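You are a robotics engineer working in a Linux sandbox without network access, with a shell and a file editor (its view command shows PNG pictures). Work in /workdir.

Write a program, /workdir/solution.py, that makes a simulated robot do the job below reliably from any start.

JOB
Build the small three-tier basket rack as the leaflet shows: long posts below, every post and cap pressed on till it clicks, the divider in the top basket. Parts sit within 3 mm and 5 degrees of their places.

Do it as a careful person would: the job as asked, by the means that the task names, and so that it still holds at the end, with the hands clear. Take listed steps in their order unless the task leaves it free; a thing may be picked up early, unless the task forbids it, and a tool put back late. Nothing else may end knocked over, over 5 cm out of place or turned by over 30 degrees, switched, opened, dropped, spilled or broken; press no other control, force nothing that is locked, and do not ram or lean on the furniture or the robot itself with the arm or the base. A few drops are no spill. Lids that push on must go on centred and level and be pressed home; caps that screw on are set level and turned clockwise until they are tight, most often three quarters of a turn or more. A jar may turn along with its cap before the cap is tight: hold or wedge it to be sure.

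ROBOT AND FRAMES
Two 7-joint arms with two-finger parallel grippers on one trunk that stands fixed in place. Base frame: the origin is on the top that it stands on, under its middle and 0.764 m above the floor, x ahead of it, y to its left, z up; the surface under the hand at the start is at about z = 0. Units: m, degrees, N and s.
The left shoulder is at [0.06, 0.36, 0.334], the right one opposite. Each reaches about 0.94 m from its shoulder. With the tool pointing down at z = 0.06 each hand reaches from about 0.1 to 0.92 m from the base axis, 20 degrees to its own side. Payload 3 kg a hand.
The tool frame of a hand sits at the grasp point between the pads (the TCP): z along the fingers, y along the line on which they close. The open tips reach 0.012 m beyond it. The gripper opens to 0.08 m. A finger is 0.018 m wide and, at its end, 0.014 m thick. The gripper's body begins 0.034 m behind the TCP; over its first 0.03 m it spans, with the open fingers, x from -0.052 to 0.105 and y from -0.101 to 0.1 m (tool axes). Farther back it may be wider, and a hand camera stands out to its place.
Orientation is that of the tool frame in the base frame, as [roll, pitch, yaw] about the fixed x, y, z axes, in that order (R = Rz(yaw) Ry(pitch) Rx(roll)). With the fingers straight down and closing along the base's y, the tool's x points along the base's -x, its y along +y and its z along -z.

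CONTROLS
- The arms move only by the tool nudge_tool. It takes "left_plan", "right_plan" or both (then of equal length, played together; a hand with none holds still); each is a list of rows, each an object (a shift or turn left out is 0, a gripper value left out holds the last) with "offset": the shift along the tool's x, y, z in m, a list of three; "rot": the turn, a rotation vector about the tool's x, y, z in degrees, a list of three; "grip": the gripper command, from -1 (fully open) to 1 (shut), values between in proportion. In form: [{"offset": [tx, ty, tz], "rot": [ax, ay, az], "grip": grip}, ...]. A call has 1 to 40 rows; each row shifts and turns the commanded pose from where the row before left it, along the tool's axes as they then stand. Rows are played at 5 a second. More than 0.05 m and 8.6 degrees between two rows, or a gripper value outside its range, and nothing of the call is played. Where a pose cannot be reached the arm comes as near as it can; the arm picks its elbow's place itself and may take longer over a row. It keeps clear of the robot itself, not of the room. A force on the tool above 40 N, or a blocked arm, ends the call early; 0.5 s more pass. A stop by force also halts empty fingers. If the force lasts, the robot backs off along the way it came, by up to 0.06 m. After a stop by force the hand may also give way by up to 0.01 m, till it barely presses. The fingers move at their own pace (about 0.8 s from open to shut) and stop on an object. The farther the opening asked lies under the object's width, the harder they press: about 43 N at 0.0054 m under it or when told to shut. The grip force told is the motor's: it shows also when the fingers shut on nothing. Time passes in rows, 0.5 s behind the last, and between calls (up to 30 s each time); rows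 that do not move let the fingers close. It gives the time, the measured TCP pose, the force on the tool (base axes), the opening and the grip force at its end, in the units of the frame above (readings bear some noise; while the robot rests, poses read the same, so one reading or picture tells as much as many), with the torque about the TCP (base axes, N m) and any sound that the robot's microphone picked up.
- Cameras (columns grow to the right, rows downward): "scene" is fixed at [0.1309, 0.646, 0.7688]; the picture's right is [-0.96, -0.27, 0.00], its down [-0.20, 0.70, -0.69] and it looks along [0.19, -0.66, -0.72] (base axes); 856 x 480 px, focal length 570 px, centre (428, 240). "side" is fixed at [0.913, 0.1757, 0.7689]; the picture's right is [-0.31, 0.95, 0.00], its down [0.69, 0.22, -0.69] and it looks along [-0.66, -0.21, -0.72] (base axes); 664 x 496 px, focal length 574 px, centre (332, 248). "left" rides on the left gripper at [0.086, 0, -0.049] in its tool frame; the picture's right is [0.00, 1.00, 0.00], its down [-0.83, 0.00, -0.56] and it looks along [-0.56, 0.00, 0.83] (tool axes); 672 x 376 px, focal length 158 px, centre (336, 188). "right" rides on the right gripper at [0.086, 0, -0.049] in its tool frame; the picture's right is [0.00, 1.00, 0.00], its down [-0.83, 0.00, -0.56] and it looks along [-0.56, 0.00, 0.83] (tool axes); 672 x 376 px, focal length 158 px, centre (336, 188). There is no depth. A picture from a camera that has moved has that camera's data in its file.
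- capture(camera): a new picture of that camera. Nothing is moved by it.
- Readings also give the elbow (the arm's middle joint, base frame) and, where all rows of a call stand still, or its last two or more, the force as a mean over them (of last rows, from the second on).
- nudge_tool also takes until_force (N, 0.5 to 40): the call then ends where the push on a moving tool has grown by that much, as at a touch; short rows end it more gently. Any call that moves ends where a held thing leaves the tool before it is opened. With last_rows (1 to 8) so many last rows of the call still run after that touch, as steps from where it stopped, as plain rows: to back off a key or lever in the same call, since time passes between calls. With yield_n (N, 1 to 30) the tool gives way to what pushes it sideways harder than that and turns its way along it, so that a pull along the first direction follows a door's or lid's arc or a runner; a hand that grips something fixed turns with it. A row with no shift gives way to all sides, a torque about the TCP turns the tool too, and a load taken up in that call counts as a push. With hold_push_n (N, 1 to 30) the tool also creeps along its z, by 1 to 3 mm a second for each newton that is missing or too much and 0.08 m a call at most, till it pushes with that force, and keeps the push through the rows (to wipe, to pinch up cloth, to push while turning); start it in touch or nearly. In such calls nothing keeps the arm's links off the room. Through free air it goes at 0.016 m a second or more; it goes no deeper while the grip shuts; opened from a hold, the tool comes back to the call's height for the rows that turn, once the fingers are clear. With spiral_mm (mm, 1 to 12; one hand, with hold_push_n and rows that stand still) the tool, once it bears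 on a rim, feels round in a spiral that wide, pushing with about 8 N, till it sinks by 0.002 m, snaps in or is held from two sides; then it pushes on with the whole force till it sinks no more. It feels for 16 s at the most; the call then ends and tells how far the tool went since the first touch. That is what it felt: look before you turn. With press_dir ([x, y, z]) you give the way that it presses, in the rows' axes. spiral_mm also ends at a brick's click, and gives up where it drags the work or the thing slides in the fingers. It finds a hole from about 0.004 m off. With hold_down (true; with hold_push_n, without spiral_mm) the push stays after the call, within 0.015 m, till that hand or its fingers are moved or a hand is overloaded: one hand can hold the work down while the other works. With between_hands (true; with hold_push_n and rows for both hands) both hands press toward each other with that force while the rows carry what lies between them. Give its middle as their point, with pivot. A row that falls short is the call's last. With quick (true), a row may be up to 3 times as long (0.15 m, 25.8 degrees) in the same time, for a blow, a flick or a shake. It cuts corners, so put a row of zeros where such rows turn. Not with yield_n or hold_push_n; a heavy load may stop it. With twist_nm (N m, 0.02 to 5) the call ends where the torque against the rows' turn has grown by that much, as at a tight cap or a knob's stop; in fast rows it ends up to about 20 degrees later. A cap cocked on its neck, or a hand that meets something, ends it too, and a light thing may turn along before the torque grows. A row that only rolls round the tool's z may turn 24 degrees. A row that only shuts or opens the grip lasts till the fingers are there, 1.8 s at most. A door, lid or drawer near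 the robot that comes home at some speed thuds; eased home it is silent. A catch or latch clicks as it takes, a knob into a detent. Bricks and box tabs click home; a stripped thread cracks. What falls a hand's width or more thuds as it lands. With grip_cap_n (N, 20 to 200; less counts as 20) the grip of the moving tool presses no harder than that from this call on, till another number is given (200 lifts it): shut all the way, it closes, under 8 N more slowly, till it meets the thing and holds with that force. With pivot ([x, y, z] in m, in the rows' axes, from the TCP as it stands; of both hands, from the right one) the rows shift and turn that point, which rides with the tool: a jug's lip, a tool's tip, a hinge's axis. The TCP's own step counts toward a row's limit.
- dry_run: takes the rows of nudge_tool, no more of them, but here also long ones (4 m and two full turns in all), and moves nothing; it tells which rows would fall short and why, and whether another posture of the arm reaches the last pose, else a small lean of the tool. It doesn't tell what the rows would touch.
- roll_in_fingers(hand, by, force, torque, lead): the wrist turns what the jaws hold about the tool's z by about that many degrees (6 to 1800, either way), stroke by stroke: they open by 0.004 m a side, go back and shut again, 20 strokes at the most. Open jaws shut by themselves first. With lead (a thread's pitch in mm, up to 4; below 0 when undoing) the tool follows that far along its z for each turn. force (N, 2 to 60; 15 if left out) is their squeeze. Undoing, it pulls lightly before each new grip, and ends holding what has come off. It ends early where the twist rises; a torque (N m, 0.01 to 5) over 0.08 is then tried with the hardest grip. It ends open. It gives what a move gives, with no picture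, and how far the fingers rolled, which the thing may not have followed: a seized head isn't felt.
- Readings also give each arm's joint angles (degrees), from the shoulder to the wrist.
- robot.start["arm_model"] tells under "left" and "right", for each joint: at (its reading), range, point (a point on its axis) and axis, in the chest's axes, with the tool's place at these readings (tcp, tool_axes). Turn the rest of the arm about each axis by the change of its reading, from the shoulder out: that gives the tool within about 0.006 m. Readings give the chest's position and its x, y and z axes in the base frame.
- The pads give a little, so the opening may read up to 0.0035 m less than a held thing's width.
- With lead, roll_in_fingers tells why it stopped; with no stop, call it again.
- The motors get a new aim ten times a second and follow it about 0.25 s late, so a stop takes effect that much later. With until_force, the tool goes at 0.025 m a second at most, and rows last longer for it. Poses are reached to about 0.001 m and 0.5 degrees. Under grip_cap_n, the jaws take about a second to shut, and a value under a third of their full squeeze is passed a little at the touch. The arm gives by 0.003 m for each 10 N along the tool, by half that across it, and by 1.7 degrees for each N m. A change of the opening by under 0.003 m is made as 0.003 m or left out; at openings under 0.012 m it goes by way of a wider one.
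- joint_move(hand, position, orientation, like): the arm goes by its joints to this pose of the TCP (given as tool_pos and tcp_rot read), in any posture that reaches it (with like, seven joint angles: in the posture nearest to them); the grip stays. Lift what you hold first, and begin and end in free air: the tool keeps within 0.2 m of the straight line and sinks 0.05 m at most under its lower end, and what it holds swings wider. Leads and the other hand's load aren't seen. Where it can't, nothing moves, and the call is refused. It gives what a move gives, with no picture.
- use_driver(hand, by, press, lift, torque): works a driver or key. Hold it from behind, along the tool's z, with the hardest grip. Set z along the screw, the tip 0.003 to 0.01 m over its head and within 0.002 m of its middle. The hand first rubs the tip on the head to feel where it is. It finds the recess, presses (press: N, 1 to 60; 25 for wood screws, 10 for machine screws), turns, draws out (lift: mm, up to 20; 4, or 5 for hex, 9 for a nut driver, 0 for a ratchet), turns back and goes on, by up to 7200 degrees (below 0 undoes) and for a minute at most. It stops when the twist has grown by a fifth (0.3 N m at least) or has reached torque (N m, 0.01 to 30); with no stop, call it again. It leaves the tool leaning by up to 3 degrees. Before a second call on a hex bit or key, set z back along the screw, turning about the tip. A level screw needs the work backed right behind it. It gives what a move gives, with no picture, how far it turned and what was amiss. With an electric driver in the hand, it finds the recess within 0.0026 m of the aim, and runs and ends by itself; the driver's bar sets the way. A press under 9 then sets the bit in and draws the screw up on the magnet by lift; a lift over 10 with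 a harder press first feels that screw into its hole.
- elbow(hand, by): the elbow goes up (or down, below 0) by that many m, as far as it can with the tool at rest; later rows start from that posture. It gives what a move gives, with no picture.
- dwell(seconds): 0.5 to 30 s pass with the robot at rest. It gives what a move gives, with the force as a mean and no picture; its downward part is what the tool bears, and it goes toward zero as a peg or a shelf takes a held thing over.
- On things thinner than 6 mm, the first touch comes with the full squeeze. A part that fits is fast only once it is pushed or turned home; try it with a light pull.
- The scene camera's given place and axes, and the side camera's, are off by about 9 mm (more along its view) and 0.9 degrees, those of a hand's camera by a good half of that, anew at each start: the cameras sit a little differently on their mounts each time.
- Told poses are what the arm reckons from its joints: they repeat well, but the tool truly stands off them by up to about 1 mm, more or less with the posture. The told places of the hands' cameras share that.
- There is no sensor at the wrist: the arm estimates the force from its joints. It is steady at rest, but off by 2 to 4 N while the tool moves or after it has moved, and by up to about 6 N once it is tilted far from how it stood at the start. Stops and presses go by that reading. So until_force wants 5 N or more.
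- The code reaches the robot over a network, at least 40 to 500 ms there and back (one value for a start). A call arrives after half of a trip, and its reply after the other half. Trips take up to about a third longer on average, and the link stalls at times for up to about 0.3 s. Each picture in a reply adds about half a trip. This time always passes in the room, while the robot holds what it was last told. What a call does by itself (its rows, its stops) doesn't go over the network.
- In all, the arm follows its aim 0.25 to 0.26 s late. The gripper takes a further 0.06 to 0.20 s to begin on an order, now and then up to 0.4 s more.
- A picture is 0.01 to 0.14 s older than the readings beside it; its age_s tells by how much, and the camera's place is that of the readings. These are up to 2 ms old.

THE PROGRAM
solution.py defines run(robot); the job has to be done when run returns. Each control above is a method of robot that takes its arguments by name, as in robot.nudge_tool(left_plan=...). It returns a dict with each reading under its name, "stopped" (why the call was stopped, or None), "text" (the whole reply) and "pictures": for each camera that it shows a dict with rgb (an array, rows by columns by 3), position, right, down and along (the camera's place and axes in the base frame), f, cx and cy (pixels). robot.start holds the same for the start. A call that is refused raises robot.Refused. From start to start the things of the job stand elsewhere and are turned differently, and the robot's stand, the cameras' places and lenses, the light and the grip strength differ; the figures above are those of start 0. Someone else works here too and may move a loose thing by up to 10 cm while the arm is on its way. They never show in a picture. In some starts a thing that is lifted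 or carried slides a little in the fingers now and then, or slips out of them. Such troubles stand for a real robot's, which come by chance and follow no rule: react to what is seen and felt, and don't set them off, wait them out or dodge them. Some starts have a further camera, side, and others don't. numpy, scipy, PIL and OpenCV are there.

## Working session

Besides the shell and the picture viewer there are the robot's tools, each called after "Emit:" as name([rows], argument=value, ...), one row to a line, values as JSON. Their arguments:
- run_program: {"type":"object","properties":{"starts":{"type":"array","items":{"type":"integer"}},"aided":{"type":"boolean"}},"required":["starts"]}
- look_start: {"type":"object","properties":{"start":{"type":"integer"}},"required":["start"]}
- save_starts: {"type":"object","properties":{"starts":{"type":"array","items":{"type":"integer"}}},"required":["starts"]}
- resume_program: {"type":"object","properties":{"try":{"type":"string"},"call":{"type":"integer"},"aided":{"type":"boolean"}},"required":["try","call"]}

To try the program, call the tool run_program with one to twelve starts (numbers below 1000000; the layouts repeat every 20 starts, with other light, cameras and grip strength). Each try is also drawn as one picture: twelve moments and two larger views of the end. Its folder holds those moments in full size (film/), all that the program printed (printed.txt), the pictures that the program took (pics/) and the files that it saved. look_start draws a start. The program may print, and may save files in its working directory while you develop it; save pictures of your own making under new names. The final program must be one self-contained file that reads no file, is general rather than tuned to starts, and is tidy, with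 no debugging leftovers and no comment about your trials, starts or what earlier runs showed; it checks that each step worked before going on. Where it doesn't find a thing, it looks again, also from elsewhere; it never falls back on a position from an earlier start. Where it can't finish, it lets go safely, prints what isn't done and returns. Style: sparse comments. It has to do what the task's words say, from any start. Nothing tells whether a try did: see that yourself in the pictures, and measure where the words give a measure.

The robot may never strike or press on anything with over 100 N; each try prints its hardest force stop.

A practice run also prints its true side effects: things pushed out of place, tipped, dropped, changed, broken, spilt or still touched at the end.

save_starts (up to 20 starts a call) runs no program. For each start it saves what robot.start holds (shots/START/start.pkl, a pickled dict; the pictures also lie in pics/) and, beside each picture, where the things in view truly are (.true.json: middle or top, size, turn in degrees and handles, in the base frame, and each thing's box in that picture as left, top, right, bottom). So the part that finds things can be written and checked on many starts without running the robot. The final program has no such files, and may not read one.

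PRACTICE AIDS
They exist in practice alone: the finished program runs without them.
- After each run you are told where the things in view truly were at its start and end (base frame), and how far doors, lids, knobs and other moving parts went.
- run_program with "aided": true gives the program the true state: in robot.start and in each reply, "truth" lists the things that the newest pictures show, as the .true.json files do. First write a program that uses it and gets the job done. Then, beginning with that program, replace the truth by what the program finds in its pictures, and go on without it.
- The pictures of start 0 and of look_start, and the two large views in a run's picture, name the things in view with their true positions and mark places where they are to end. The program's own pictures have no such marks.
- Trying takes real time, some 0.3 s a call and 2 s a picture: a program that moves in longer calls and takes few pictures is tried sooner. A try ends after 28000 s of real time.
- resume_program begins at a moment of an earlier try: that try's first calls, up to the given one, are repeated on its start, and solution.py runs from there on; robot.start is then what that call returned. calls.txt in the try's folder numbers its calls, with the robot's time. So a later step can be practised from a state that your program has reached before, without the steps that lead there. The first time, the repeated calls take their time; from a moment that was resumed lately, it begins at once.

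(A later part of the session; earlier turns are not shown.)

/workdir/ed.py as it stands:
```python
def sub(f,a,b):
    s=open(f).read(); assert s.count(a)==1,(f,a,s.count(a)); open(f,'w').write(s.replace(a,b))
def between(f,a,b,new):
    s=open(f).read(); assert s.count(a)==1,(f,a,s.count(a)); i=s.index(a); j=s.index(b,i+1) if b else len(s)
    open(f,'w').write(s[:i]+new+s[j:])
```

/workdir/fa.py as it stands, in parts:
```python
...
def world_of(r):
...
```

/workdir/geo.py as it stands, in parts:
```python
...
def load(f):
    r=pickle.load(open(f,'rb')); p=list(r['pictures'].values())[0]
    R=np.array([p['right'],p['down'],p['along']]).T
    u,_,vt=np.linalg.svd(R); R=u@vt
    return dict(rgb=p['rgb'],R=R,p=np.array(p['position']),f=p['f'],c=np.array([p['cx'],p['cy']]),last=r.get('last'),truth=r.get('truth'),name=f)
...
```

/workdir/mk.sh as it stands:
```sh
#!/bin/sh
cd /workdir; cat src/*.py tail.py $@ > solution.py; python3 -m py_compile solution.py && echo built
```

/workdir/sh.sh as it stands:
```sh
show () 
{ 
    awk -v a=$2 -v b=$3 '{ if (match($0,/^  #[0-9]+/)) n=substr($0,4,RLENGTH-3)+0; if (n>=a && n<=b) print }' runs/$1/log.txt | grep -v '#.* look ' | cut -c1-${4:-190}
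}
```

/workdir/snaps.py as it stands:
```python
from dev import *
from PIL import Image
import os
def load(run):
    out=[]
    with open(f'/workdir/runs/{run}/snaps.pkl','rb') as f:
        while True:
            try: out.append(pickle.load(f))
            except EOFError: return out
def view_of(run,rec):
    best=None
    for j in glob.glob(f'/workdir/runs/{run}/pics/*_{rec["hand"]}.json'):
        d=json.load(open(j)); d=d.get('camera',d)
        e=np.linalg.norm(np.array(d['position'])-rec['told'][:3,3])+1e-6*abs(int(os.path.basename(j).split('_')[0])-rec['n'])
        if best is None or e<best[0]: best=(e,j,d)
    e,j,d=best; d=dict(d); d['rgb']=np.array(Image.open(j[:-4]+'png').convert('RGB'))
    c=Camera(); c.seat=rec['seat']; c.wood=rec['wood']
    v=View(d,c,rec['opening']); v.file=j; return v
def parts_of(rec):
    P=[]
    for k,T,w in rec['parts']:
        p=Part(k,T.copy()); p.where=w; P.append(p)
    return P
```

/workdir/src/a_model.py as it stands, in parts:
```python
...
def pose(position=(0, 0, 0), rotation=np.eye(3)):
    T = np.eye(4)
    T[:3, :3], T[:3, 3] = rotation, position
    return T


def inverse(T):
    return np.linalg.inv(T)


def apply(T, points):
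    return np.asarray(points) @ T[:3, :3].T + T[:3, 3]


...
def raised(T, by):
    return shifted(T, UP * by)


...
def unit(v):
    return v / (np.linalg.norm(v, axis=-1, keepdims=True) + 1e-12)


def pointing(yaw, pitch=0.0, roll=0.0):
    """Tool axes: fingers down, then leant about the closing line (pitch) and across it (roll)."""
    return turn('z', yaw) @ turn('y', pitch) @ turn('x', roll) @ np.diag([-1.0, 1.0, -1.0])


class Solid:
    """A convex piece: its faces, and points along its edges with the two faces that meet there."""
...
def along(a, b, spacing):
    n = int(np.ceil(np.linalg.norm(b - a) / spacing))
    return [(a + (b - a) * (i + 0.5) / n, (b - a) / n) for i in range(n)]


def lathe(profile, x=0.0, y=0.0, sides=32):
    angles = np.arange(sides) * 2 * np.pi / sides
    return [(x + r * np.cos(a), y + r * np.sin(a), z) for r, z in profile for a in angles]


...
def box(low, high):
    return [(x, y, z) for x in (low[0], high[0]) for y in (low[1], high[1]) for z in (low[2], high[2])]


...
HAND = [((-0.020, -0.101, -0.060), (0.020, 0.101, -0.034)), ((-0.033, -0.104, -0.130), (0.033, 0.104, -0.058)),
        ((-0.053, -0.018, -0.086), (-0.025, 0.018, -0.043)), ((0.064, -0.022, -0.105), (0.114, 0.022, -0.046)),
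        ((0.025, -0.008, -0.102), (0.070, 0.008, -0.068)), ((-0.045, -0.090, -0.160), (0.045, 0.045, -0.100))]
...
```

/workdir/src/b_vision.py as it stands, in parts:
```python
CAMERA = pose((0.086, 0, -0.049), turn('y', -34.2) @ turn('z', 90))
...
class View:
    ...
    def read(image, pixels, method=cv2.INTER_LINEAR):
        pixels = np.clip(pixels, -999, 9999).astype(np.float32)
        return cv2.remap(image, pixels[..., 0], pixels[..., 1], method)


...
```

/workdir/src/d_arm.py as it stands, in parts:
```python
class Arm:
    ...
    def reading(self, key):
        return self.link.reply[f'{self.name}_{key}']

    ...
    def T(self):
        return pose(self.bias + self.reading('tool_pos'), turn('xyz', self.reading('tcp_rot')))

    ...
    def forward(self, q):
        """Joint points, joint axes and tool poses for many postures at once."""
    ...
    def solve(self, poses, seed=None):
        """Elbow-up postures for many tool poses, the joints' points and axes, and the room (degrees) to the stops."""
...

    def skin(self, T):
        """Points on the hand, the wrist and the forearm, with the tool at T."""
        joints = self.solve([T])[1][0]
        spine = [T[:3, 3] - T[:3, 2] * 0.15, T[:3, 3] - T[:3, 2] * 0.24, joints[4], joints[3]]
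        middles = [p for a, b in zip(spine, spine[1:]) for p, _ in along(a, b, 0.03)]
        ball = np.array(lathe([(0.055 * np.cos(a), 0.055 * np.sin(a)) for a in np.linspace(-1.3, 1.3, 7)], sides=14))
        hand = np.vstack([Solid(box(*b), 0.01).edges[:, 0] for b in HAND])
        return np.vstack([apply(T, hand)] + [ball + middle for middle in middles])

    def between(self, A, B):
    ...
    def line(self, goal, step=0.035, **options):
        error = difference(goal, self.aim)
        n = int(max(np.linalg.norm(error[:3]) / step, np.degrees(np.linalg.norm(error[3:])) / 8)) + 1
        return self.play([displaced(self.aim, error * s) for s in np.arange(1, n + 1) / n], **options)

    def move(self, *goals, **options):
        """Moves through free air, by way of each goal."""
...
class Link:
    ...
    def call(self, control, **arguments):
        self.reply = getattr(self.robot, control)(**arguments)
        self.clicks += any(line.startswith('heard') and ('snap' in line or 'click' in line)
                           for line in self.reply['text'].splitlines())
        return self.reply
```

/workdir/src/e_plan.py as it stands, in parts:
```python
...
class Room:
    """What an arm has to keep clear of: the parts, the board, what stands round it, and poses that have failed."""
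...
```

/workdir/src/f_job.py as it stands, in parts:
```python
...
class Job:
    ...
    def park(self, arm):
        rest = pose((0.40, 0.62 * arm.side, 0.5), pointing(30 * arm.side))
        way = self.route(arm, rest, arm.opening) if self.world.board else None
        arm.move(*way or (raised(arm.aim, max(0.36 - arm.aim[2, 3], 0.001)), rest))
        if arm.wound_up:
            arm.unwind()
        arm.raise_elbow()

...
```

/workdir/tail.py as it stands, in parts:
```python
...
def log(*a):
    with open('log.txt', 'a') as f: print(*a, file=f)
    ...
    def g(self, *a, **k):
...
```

View /workdir/v/a.png

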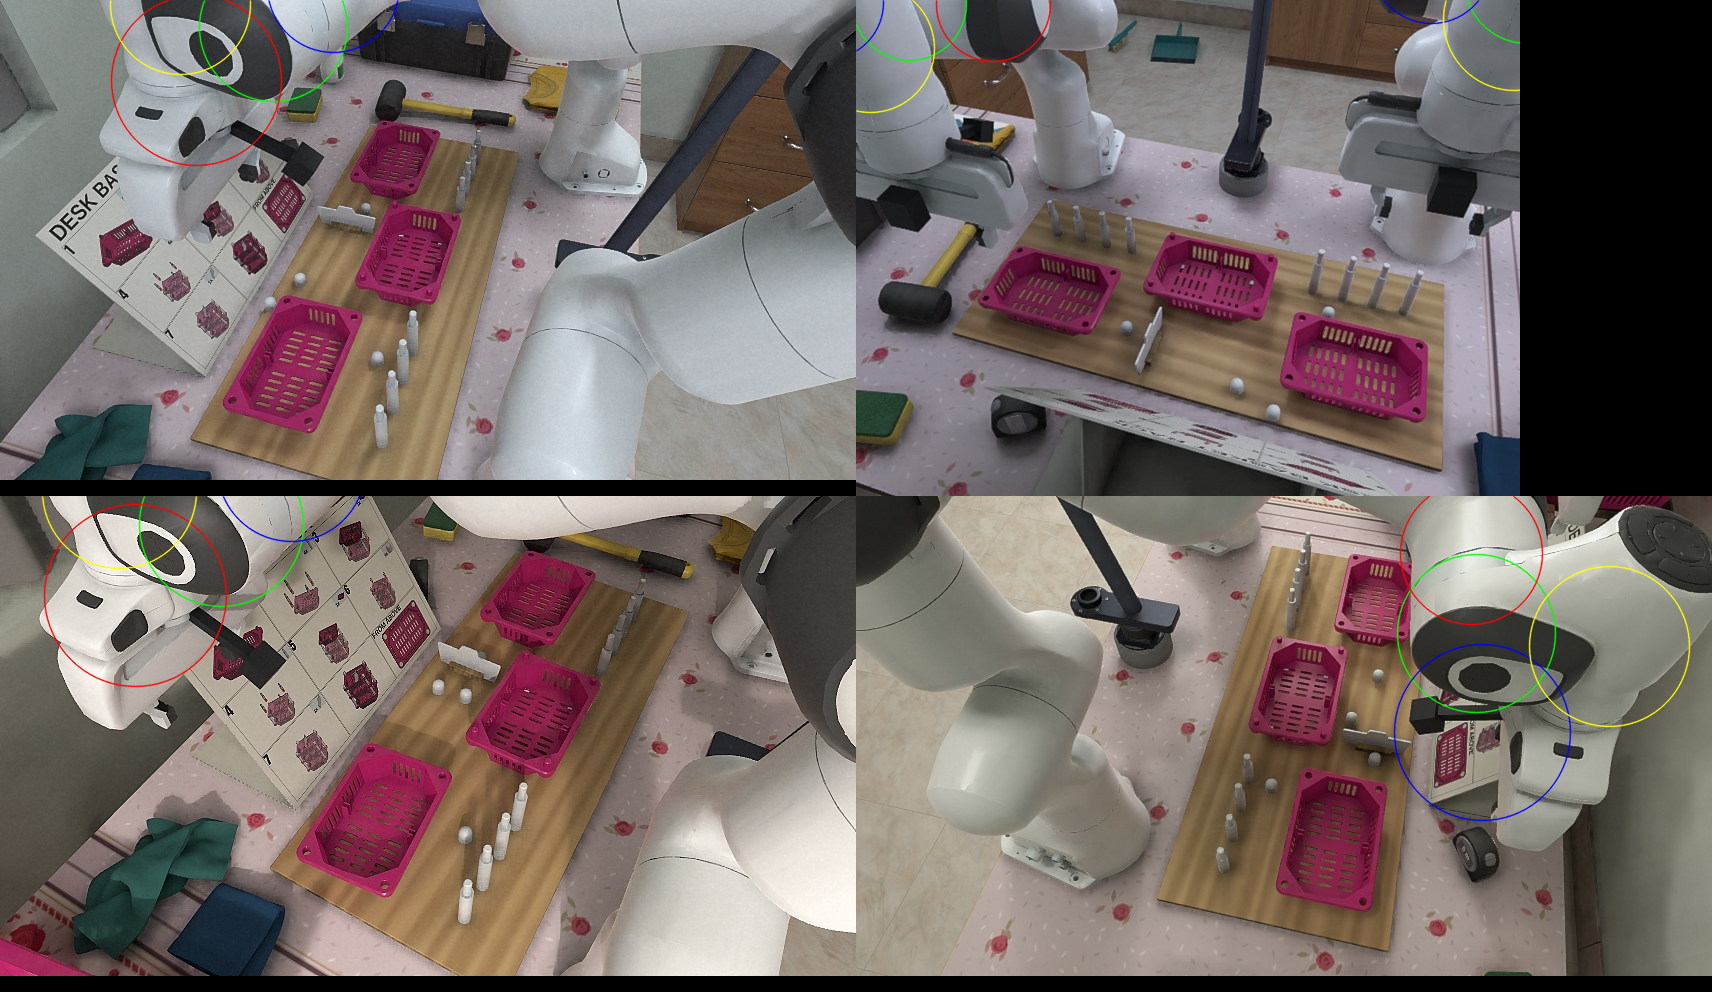

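```bash
cd /workdir && for s in 1 3 4 5 6 7 8; do echo "== $s"; grep -E "\[ ?(39[5-9]|40[0-5])\.[0-9]* +-?(61|62)" runs/016_start$s/log.txt | awk '{print $1,$3}' | paste -sd' ' >/dev/null; grep -E "\[ ?(39[5-9]|40[0-5])\.[0-9]* +-?(61[5-9]|62[0-5])\." runs/016_start$s/log.txt | sed -E 's/^ *(#[0-9]+) t[0-9]+ ([a-z_0-9]+) .*w[0-9.]+ +(\[[^]]*\]).*/\1 \2 \3/' | tr -s ' ' | head -12 | paste -sd';'; done; . ./sh.sh; show 016_start1 316 328 170 | awk '!s[$0]++' | cut -c1-150; show 016_start6 141 153 150 | head -20
```

```text
== 1
#1 l17 [-13 -25 -20 118 -8 86 0];#2 r16 [-15 -25 -18 118 -7 86 -1];#38 l25 [ 22 -36 -43 117 -23 91 15];#39 lelbow [ -6 -26 -25 118 -10 86 2];#364 r34 [-21 -24 -13 118 -5 86 -3]
== 3
#1 l16 [-11 -25 -21 118 -9 86 1];#2 r16 [-10 -26 -21 118 -9 86 1];#36 l23 [-11 -25 -21 118 -9 86 1];#66 r24 [ 14 -33 -38 117 -20 89 11];#67 relbow [ -7 -26 -24 118 -10 86 2];#86 l37 [-42 -23 4 118 2 85 -9]; #87 t193 l1 [399.7 619.5 500.5] F[-0.7 -2. -0.6] w27.0 ;#224 r34 [-62 -25 20 118 8 86 -15]
== 4
#1 l16 [-13 -25 -19 118 -8 86 0];#2 r17 [-14 -25 -19 118 -8 86 0];#36 l23 [ -6 -26 -24 118 -10 86 2]; #37 t60 l1 [398.9 619.4 500.8] F[-0.5 -0.5 -1.1] w80.0 ;#261 l22 [-12 -25 -20 118 -9 86 0];#293 r24 [-13 -25 -20 118 -8 86 0]; #294 t447 r1 [ 399.9 -620.2 499. ] F[ 1.2 -0.9 0.4] w29.6 ;#539 l21 [-22 -24 -13 118 -5 86 -3];#571 r21 [-20 -25 -14 118 -6 85 -2]; #572 t860 r1 [ 400.3 -619.9 499.5] F[ 1.2 -1.2 0.3] w26.8 ;#687 l32 [-35 -23 -2 118 -1 85 -7]
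== 5
#1 l11 [-18 -24 -15 118 -6 86 -2];#2 r17 [-11 -25 -20 118 -9 86 1];#38 l23 [ -1 -28 -28 118 -13 87 5]; #39 t64 l1 [399.6 620.6 500.5] F[-0.8 0.8 -0.1] w80.0 ;#69 r24 [ 12 -32 -37 118 -19 88 10];#70 relbow [ -9 -26 -22 119 -10 86 2];#108 l32 [ 26 -38 -45 117 -26 92 17];#109 lelbow [-10 -26 -21 118 -9 86 1];#171 r24 [ 12 -31 -37 117 -18 89 10]; #172 t334 r1 [ 399.3 -620. 498.2] F[ 1.4 2.6 -0.2] w80.0 ;#173 relbow [ -8 -26 -23 118 -10 86 2];#213 l34 [-43 -23 4 118 1 86 -8]
== 6
#1 l15 [-15 -25 -18 118 -8 86 0];#2 r18 [ -7 -26 -24 118 -10 86 2];#38 l23 [ -1 -27 -28 118 -12 86 4]; #39 t57 l1 [401.3 620.4 500. ] F[ 1. -0.3 0.3] w80.2 ;#69 r24 [ 16 -33 -39 118 -20 89 12];#70 relbow [-10 -26 -22 118 -9 86 1];#107 l26 [-45 -23 6 118 2 85 -10];#300 r34 [-55 -24 13 119 6 85 -13]
== 7
#1 l18 [ -9 -26 -22 118 -9 86 1];#2 r13 [-17 -25 -16 118 -7 86 -1];#35 l25 [ 22 -36 -43 117 -23 91 14];#36 lelbow [ -6 -26 -25 118 -10 86 2];#69 r22 [ -5 -27 -25 118 -11 86 3];#108 l33 [ 48 -57 -51 115 -42 104 32]; #109 t212 l1 [400.3 619.4 498.4] F[-0.7 0.9 -0.3] w27.1 ;#110 lelbow [ -8 -26 -23 118 -10 86 2];#288 l23 [ -1 -28 -29 118 -12 86 4];#317 r22 [ -3 -27 -26 118 -12 87 3];#765 l32 [ 8 -29 -35 117 -16 88 8]; #766 t1196 l1 [400.4 619.5 499.9] F[ 0.9 0.1 -1.2] w16.3 hardest press of base, trunk or arm so far: 45 N | stops so far: 4
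== 8
#1 l17 [-13 -25 -19 118 -8 86 0];#2 r16 [ -9 -26 -22 118 -9 86 1];#35 l23 [ -1 -27 -28 118 -13 87 4];#260 l22 [ -7 -26 -24 118 -10 86 2];#309 r24 [-16 -24 -17 118 -7 86 -1];#363 l20 [-17 -25 -16 118 -7 86 -1];#383 r34 [-52 -24 11 118 5 86 -12];#559 l21 [-18 -24 -15 118 -6 86 -2]; #572 t786 r2 [ 400.4 -621. 518.3] F[ 0.7 -0.5 -1.5] w27.6 ;#620 r21 [-40 -23 2 118 1 85 -8];#770 l22 [ -2 -27 -27 118 -12 87 4]
  #316 t389 r1 [ 249.1 -142.7  151.9] F[-1.2  0.6  3. ] w14.7   
  #317 t392 r14 [ 249.4 -142.7  145.6] F[-0.7 -0.9  1.7] w14.7 u6  stopped in row 14 (right hand): the force on the tool changed by as much as was ask
  #318 t394 r5 [ 249.  -142.5  165.8] F[-1.   0.8  0.8] w14.7   
TROUBLE in mount: the long post does not go on
back_off 
  #319 t396 r4 [ 249.  -142.7  205.8] F[-1.4 -0.7 -0.3] w14.7   
  #321 t398 r11 [ 311.  -142.7  258.9] F[-2.4 -1.4 -0.5] w14.7  [ 15 -37  27 162  20  54  55] 
  #324 t403 r18 [ 311.  -142.8  258.3] F[-1.9  0.9  0.4] w14.7  [ 38 -34   3 162   2  51 -50] 
  #327 t407 r18 [ 310.7 -143.   259.2] F[0.8 1.3 0.6] w14.7  [  61  -36  -22  162  -16   53 -157] 
update 
  parts [('basket', [399, -316, 32], 0), ('basket', [408, 190, 32], 0), ('short post', [255, -219, 51], 0), ('divider', [445, -116, 37], 0), ('short p
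mount 
  note dry-short [ 248. -142.  166.] 328.0
  note dry-short [ 248. -142.  166.] 353.0
  note dry-short [ 248. -142.  166.] 378.0
  note dry-short [ 248. -142.  166.] 403.0
  note dry-short [ 248. -142.  166.] 428.0
  note dry-short [ 248. -142.  166.] 453.0
  note dry-short [ 248. -142.  166.] 478.0
  note dry-short [ 248. -142.  166.] 503.0
  note dry-short [ 248. -142.  166.] 528.0
  note dry-short [ 248. -142.  166.] 553.0
TROUBLE in mount: no free way for the right arm
  #141 t229 r1 [300.9 120.2 133.9] F[-0.4 -0.4  3.2] w14.8   
  #142 t230 r1 [300.8 120.  133.5] F[-0.6 -0.5  0.9] w31.9   
  #143 t232 r6 [300.3 119.7 198.1] F[-1.  -0.4  0. ] w31.9   
  mounted long post clicked False off [-0.6  0.   1.  -0.1  1.   0. ] share 0.56 rack [246.7  32.4  59.9] 90.3
take long post [258.7 235.4  60.3] right cost 2.1 yaw 60 pitch 0
  #146 t238 r19 [258.8 235.3 161.6] F[-0.6 -0.3 -0.8] w31.9  [ 76  26  -5 110   3  44  10] 
  #147 t240 r2 [258.3 234.7 137.5] F[ 0.2 -0.4  0. ] w31.9   
  #149 t241 r1 [259.  236.1 129.3] F[-0.5 -0.1 -0.2] w31.9   
  #150 t244 r12 [258.9 235.4  82.4] F[-0.4  0.1  1.2] w31.9 u9  
  #151 t245 r1 [258.9 235.3  82.2] F[-0.6  0.4  1.3] w14.8   
  #152 t246 r3 [258.9 235.7 112. ] F[ 0.3 -0.5  0.6] w14.8   
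mount 
  note dry-short [302. -54. 162.] 249.0
  note dry-short [302. -54. 162.] 274.0
  note dry-short [302. -54. 162.] 299.0
  note dry-short [302. -54. 162.] 324.0
  note dry-short [302. -54. 162.] 349.0
  note dry-short [302. -54. 162.] 374.0
  note dry-short [302. -54. 162.] 399.0
  note dry-short [302. -54. 162.] 424.0
```

```bash
cd /workdir && cat > fb.py <<'E'
from fa import *
import re
def balls(a,T,q):
    J,A,p,R=a.forward(q[None]); J,A=J[0],A[0]; w=J[4]; back=unit(J[3]-w); lobe=-a.side*A[5]
    return dict(w=w,l4=w+lobe*.04,l8=w+lobe*.078,s7=w+lobe*.065+back*.07,s14=w+lobe*.04+back*.14,heel=T[:3,3]-.207*T[:3,2])
for run in ('016_start7','016_start8','016_start11','016_start4','016_start10'):
    L=open(f'runs/{run}/log.txt').read().splitlines()
    for r in load(run):
        if not r['tag'].startswith('take') or len(r['to_do'])>2: continue
        w=world_of(r); a=w.arms[r['hand']=='right']; T=r['told']@inverse(CAMERA); q=None; z=1; lean_=''
        for l in L:
            m=re.match(r'  #(\d+) t\d+ (\w)\w+ \[([^\]]*)\] F\[[^\]]*\] w[\d.]+ +(\[[^\]]*\])?',l)
            if m and int(m[1])<=r['calls'] and m[2]==a.name[0]:
                if m[4]: q=np.array(m[4][1:-1].split(),float); q0=np.array(m[3].split(),float)
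                if int(m[1])>r['n']:
                    z=min(z,float(m[3].split()[2])/1000); lean_=lean_ or ('LEAN' if 'leant' in l else '')
        T[2,3]=z; qq=q.copy()
        for s in np.linspace(0,1,6): qq=a.solve([pose(q0/1000*(1-s)+T[:3,3]*s,T[:3,:3])],qq)[0][0]
        R=Room(w.board,w.rack); g={k:round(R.tree.query(p)[0]*1000-54) for k,p in balls(a,T,qq).items()}; qc=a.solve([T])[0][0]
        gc=min(round(R.tree.query(p)[0]*1000-54) for p in balls(a,T,qc).values())
        if min(g.values())<40: print(run[4:],r['calls'],a.name[0],lean_,g,'canon',gc,qq[:3].round(),qc[:3].round())
E
python3 fb.py
```

```text
start7 561 l  {'w': 93, 'l4': 53, 'l8': 16, 's7': 63, 's14': 132, 'heel': 108} canon 67 [ 45.  23. -14.] [21. 22.  2.]
start7 586 l  {'w': 68, 'l4': 29, 'l8': -8, 's7': 36, 's14': 108, 'heel': 98} canon 31 [ 44.  27. -13.] [22. 26.  4.]
start7 620 l  {'w': 39, 'l4': 55, 'l8': 77, 's7': 45, 's14': 45, 'heel': 114} canon 14 [ 80.  57. -12.] [55. 58. 21.]
start7 664 l  {'w': 15, 'l4': 30, 'l8': 53, 's7': 37, 's14': 59, 'heel': 82} canon 10 [ 83.  52. -16.] [53. 53. 21.]
start7 705 l LEAN {'w': 21, 'l4': 16, 'l8': -2, 's7': 58, 's14': 99, 'heel': 71} canon 14 [ 68.  39. -20.] [38. 37. 12.]
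start7 722 l LEAN {'w': 21, 'l4': 15, 'l8': -2, 's7': 57, 's14': 101, 'heel': 70} canon 15 [ 70.  39. -22.] [38. 37. 12.]
start7 745 l LEAN {'w': 16, 'l4': 12, 'l8': -3, 's7': 48, 's14': 93, 'heel': 67} canon 6 [ 67.  41. -19.] [40. 39. 11.]
start7 763 l LEAN {'w': 21, 'l4': 17, 'l8': -1, 's7': 60, 's14': 100, 'heel': 70} canon 15 [ 67.  38. -19.] [38. 37. 12.]
start8 538 l  {'w': 113, 'l4': 75, 'l8': 39, 's7': 81, 's14': 147, 'heel': 106} canon 40 [13. 19.  1.] [12. 19.  1.]
start8 591 r  {'w': 39, 'l4': 46, 'l8': 63, 's7': 34, 's14': 41, 'heel': 125} canon 41 [45. 56. 33.] [56. 51. 19.]
start8 692 l LEAN {'w': 22, 'l4': 16, 'l8': -1, 's7': 65, 's14': 108, 'heel': 66} canon 3 [42. 29.  2.] [34. 30. 11.]
start8 710 l LEAN {'w': 23, 'l4': 16, 'l8': 0, 's7': 66, 's14': 105, 'heel': 67} canon 2 [37. 30.  7.] [34. 30. 11.]
start8 729 l LEAN {'w': 18, 'l4': 13, 'l8': -3, 's7': 59, 's14': 99, 'heel': 64} canon -3 [34. 32. 11.] [36. 32.  9.]
start11 516 l  {'w': 25, 'l4': 34, 'l8': 48, 's7': 38, 's14': 67, 'heel': 89} canon 23 [62. 40.  3.] [47. 43. 19.]
start11 533 l  {'w': 77, 'l4': 37, 'l8': 0, 's7': 46, 's14': 116, 'heel': 105} canon 16 [22. 23. -5.] [13. 23.  2.]
start11 568 l  {'w': 90, 'l4': 50, 'l8': 13, 's7': 61, 's14': 131, 'heel': 100} canon 29 [19. 20. -2.] [12. 20.  2.]
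start11 629 l LEAN {'w': 64, 'l4': 28, 'l8': -1, 's7': 64, 's14': 138, 'heel': 87} canon -4 [ 9. 16. 11.] [17. 16.  5.]
start11 649 l  {'w': 40, 'l4': 23, 'l8': 22, 's7': 53, 's14': 115, 'heel': 109} canon 20 [12. 21. 12.] [ 7. 21. 16.]
start11 678 l LEAN {'w': 22, 'l4': 12, 'l8': -3, 's7': 61, 's14': 112, 'heel': 67} canon 2 [47. 29. -3.] [33. 29. 11.]
start11 695 l LEAN {'w': 22, 'l4': 13, 'l8': -3, 's7': 61, 's14': 110, 'heel': 67} canon 0 [43. 29.  1.] [33. 29. 10.]
start11 715 l LEAN {'w': 19, 'l4': 6, 'l8': -4, 's7': 49, 's14': 108, 'heel': 67} canon -3 [46. 31. -2.] [35. 31.  9.]
start4 548 r  {'w': 77, 'l4': 81, 'l8': 86, 's7': 38, 's14': 19, 'heel': 161} canon 21 [52. 62. 24.] [54. 61. 20.]
start4 580 l  {'w': 105, 'l4': 66, 'l8': 30, 's7': 69, 's14': 134, 'heel': 111} canon 24 [10. 23.  4.] [13. 23.  2.]
start4 661 l  {'w': 30, 'l4': 20, 'l8': 3, 's7': 57, 's14': 103, 'heel': 81} canon 4 [41. 32.  3.] [34. 32. 10.]
start10 491 l  {'w': 110, 'l4': 72, 'l8': 37, 's7': 79, 's14': 144, 'heel': 108} canon 24 [ 6. 23.  7.] [13. 23.  2.]
start10 526 l  {'w': 89, 'l4': 105, 'l8': 119, 's7': 65, 's14': 29, 'heel': 171} canon 26 [54. 62. 15.] [51. 63. 20.]
start10 560 r  {'w': 12, 'l4': 24, 'l8': 42, 's7': 31, 's14': 61, 'heel': 81} canon 9 [71. 45. -5.] [49. 48. 19.]
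start10 634 l  {'w': 29, 'l4': 20, 'l8': 3, 's7': 62, 's14': 97, 'heel': 78} canon 2 [31. 32. 13.] [34. 32. 10.]
```

```bash
cd /workdir && python3 - <<'E'
from ed import *
sub('src/d_arm.py','''    def skin(self, T):
        """Points on the hand, the wrist and the forearm, with the tool at T."""
        joints = self.solve([T])[1][0]
        spine = [T[:3, 3] - T[:3, 2] * 0.15, T[:3, 3] - T[:3, 2] * 0.24, joints[4], joints[3]]
        middles = [p for a, b in zip(spine, spine[1:]) for p, _ in along(a, b, 0.03)]
        ball = np.array(lathe([(0.055 * np.cos(a), 0.055 * np.sin(a)) for a in np.linspace(-1.3, 1.3, 7)], sides=14))
        hand = np.vstack([Solid(box(*b), 0.01).edges[:, 0] for b in HAND])
        return np.vstack([apply(T, hand)] + [ball + middle for middle in middles])
''','''    def balls(self, joints, axes):
        """The middles of balls that cover the wrist and the forearm, whose end juts out to the inner side."""
        wrist, back, inward = joints[:, 4], joints[:, 3] - joints[:, 4], -self.side * axes[:, 5]
        heel = joints[:, 6] + unit(np.cross(axes[:, 5], np.cross(wrist - joints[:, 6], axes[:, 5]))) * 0
        heel = joints[:, 6] + axes[:, 6] * ((wrist - joints[:, 6]) * axes[:, 6]).sum(1, keepdims=True)
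        forearm = [(0, 0), (0, 0.04), (0, 0.08), (0.18, 0.065), (0.18, 0.02), (0.36, 0.035), (0.55, 0), (0.75, 0), (1, 0)]
        return np.stack([wrist + back * s + inward * d for s, d in forearm]
                        + [(wrist + heel) / 2, heel, (heel + joints[:, 6]) / 2, joints[:, 6]], 1)

    def skin(self, T):
        """Points on the hand, the wrist and the forearm, with the tool at T."""
        ball = np.array(lathe([(0.06 * np.cos(a), 0.06 * np.sin(a)) for a in np.linspace(-1.3, 1.3, 7)], sides=14))
        hand = np.vstack([Solid(box(*b), 0.01).edges[:, 0] for b in HAND])
        return np.vstack([apply(T, hand)] + [ball + middle for middle in self.balls(*self.solve([T])[1:3])[0]])
'''.replace('''        heel = joints[:, 6] + unit(np.cross(axes[:, 5], np.cross(wrist - joints[:, 6], axes[:, 5]))) * 0
''',''))
E
cat > e2.py <<'E'
def run(robot):
    j = Job(robot); _S['job'] = j; L, R = j.world.arms
    for a in (L, R): j.park(a)
    def jm(a, like):
        j.link.call('joint_move', hand=a.name, position=list(a.reading('tool_pos')), orientation=list(a.reading('tcp_rot')), like=list(map(float, like))); a.aim = a.T
        log('   asked', np.round(like), 'elbow', a.reading('elbow'))
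    def swivelled(a, d):
        q = a.solve([a.T])[0][0]; q[0] += d; q[2] -= d
        return a.solve([a.T], q)[0][0]
    def el(a, by):
        j.link.call('elbow', hand=a.name, by=by); a.aim = a.T; log('   by', by, 'elbow', a.reading('elbow'))
    for d in (-35, 0): jm(L, swivelled(L, d))
    for T in (pose((0.45, -0.04, 0.28), pointing(-180, 10)), pose((0.44, 0.2, 0.27), pointing(20, -10))):
        L.move(raised(T, 0.1), T); log('canon', L.solve([T])[0][0], L.solve([T])[1][0, 3])
        el(L, 0.1)
        for d in (0, 12, -12, -30, 0): jm(L, swivelled(L, d))
        el(L, -0.02); el(L, 0.1)
        L.move(raised(T, -0.1)); L.line(T, step=0.01)
E
./mk.sh e2.py
```

```text
built
```

Emit:
run_program(starts=[0], aided=true)

```text
start 0: the program ran to its end; ended at 55 s after 27 calls; force stops 0; side effects: none; picture: runs/017_start0/film.png
truly, at the start (base frame, m): small footed basket middle [0.31, 0.02, 0.041], turned -90.0 degrees; small basket middle [0.41, 0.265, 0.032], turned -90.0 degrees; small basket middle [0.41, -0.225, 0.032], turned -90.0 degrees; basket divider middle [0.45, -0.04, 0.035], turned -90.0 degrees; long post middle [0.26, 0.185, 0.06], turned -90.0 degrees; long post middle [0.26, 0.235, 0.06], turned -90.0 degrees; long post middle [0.26, 0.285, 0.06], turned -90.0 degrees; long post middle [0.26, 0.335, 0.06], turned -90.0 degrees; short post middle [0.26, -0.145, 0.05], turned -90.0 degrees; short post middle [0.26, -0.195, 0.05], turned -90.0 degrees; short post middle [0.26, -0.245, 0.05], turned -90.0 degrees; short post middle [0.26, -0.295, 0.05], turned -90.0 degrees; post cap middle [0.43, -0.087, 0.02], turned 64.0 degrees; post cap middle [0.505, 0.167, 0.02], turned 63.0 degrees; post cap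 middle [0.479, 0.107, 0.02], turned -170.0 degrees; post cap middle [0.306, 0.217, 0.02], turned -78.0 degrees
truly, at the end (base frame, m): small footed basket middle [0.31, 0.02, 0.041], turned -90.0 degrees; small basket middle [0.41, 0.265, 0.032], turned -90.0 degrees; small basket middle [0.41, -0.225, 0.032], turned -90.0 degrees; basket divider middle [0.45, -0.04, 0.035], turned -90.0 degrees; long post middle [0.26, 0.185, 0.06], turned -90.0 degrees; long post middle [0.26, 0.235, 0.06], turned -90.0 degrees; long post middle [0.26, 0.285, 0.06], turned -90.0 degrees; long post middle [0.26, 0.335, 0.06], turned -90.0 degrees; short post middle [0.26, -0.145, 0.05], turned -90.0 degrees; short post middle [0.26, -0.195, 0.05], turned -90.0 degrees; short post middle [0.26, -0.245, 0.05], turned -90.0 degrees; short post middle [0.26, -0.295, 0.05], turned -90.0 degrees; post cap middle [0.43, -0.087, 0.02], turned 64.0 degrees; post cap middle [0.505, 0.167, 0.02], turned 63.0 degrees; post cap middle [0.479, 0.107, 0.02], turned -170.0 degrees; post cap middle [0.306, 0.217, 0.02], turned -78.0 degrees
```

```bash
cd /workdir && sed -E 's/F\[[^]]*\] w[0-9.]+//' runs/017_start0/log.txt | tr -s ' ' | cut -c1-170
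```

```text
 #1 t3 l13 [399.5 621. 500.4] [-12 -25 -20 118 -8 86 0] 
 #2 t7 r16 [ 399.6 -619.7 499.4] [-12 -25 -20 118 -8 86 0] 
 #3 t9 ljoint_move [400.1 620.6 500. ] [-61 -25 18 118 7 86 -14] 
 asked [-61. -25. 19. 118. 8. 86. -15.] elbow [0.0522, 0.2931, 0.654]
 #4 t11 ljoint_move [400.3 620.4 499.8] [-27 -24 -8 118 -4 85 -4] 
 asked [-27. -24. -8. 118. -3. 85. -4.] elbow [0.0069, 0.347, 0.6559]
 #5 t18 l32 [447.1 -40.7 281.7] [ 33 2 14 126 -11 46 -125] 
 #6 t19 l1 [450.4 -39.9 279.3] 
canon [ 33.5 2.17 13.9 125.95 -11.02 45.66 -125.35] [0.13 0.29 0.65]
 #7 t20 lelbow [450.4 -39.9 279.5] [ 33 2 14 126 -11 46 -126] left hand out of reach, approached as far as the arm can: row 1
 by 0.1 elbow [0.1259, 0.2929, 0.647]
 #8 t20 ljoint_move [450.4 -39.9 279.5] [ 33 2 14 126 -11 46 -126] 
 asked [ 33. 2. 14. 126. -11. 46. -126.] elbow [0.1259, 0.2929, 0.647]
 #9 t21 ljoint_move [450.4 -39.9 279.5] [ 33 2 14 126 -11 46 -126] 
 asked [ 45. 2. 2. 126. -10. 46. -126.] elbow [0.1259, 0.2929, 0.647]
 #10 t22 ljoint_move [450.4 -39.9 279.5] [ 33 2 14 126 -11 46 -126] 
 asked [ 22. 2. 26. 126. -11. 46. -125.] elbow [0.1259, 0.2929, 0.647]
 #11 t24 ljoint_move [450.5 -39.7 279.4] [ 16 3 32 126 -12 46 -125] 
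 asked [ 4. 3. 44. 126. -13. 46. -124.] elbow [0.1291, 0.2951, 0.6468]
 #12 t25 ljoint_move [450.5 -39.7 279.3] [ 34 2 13 126 -10 46 -126] 
 asked [ 33. 2. 14. 126. -11. 46. -126.] elbow [0.1258, 0.2931, 0.6471]
 #13 t28 lelbow [450.5 -39.5 279. ] [ -34 21 85 124 -36 53 -109] 
 by -0.02 elbow [0.2049, 0.3581, 0.6271]
 #14 t29 lelbow [450.4 -39.6 278.9] [ -27 9 76 125 -22 48 -118] left hand out of reach, approached as far as the arm can: row 1
 by 0.1 elbow [0.159, 0.3209, 0.6431]
 #15 t30 l4 [449.4 -40.5 180.4] 
 #16 t33 l11 [450.4 -39.9 281.3] [ -26 8 74 125 -20 48 -119] 
 #17 t40 l32 [440.5 199.9 271.1] [-43 -53 66 150 51 59 7] 
canon [ 16.82 -22.29 8.13 153.81 -5.95 41.29 48.77] [0.01 0.36 0.66]
 #18 t42 lelbow [440.6 200.2 270.7] [-12 -28 38 154 14 42 34] 
 by 0.1 elbow [-0.0158, 0.292, 0.6439]
 #19 t43 ljoint_move [440.4 200.1 270.1] [ 17 -22 8 154 -6 41 49] 
 asked [ 17. -22. 8. 154. -6. 41. 49.] elbow [0.0138, 0.363, 0.657]
 #20 t44 ljoint_move [440.4 199.9 270.3] [ 24 -22 1 154 -10 41 52] 
 asked [ 26. -22. -1. 154. -12. 41. 53.] elbow [0.021, 0.3769, 0.658]
 #21 t46 ljoint_move [440.4 200. 270.1] [ 9 -23 17 154 -1 41 45] 
 asked [ 8. -23. 18. 154. -0. 41. 45.] elbow [0.0061, 0.344, 0.656]
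 #22 t47 ljoint_move [440.8 200. 270.4] [ -4 -25 29 154 8 41 39] 
 asked [ -4. -25. 30. 154. 8. 41. 38.] elbow [-0.007, 0.315, 0.6511]
 #23 t48 ljoint_move [440.5 199.7 269.9] [ 16 -22 9 154 -6 41 49] 
 asked [ 17. -22. 8. 154. -6. 41. 49.] elbow [0.0131, 0.36, 0.6571]
 #24 t50 lelbow [440.7 199.8 270.1] [-15 -29 41 153 17 42 32] 
 by -0.02 elbow [-0.0202, 0.2821, 0.6409]
 #25 t51 lelbow [440.8 200. 270. ] [ 7 -23 18 154 0 41 44] left hand out of reach, approached as far as the arm can: row 1
 by 0.1 elbow [0.0051, 0.34, 0.655]
 #26 t52 l4 [439.9 199.8 170.1] 
 #27 t55 l11 [440.1 200.4 271.2] [ 7 -23 19 154 0 41 44] 
```

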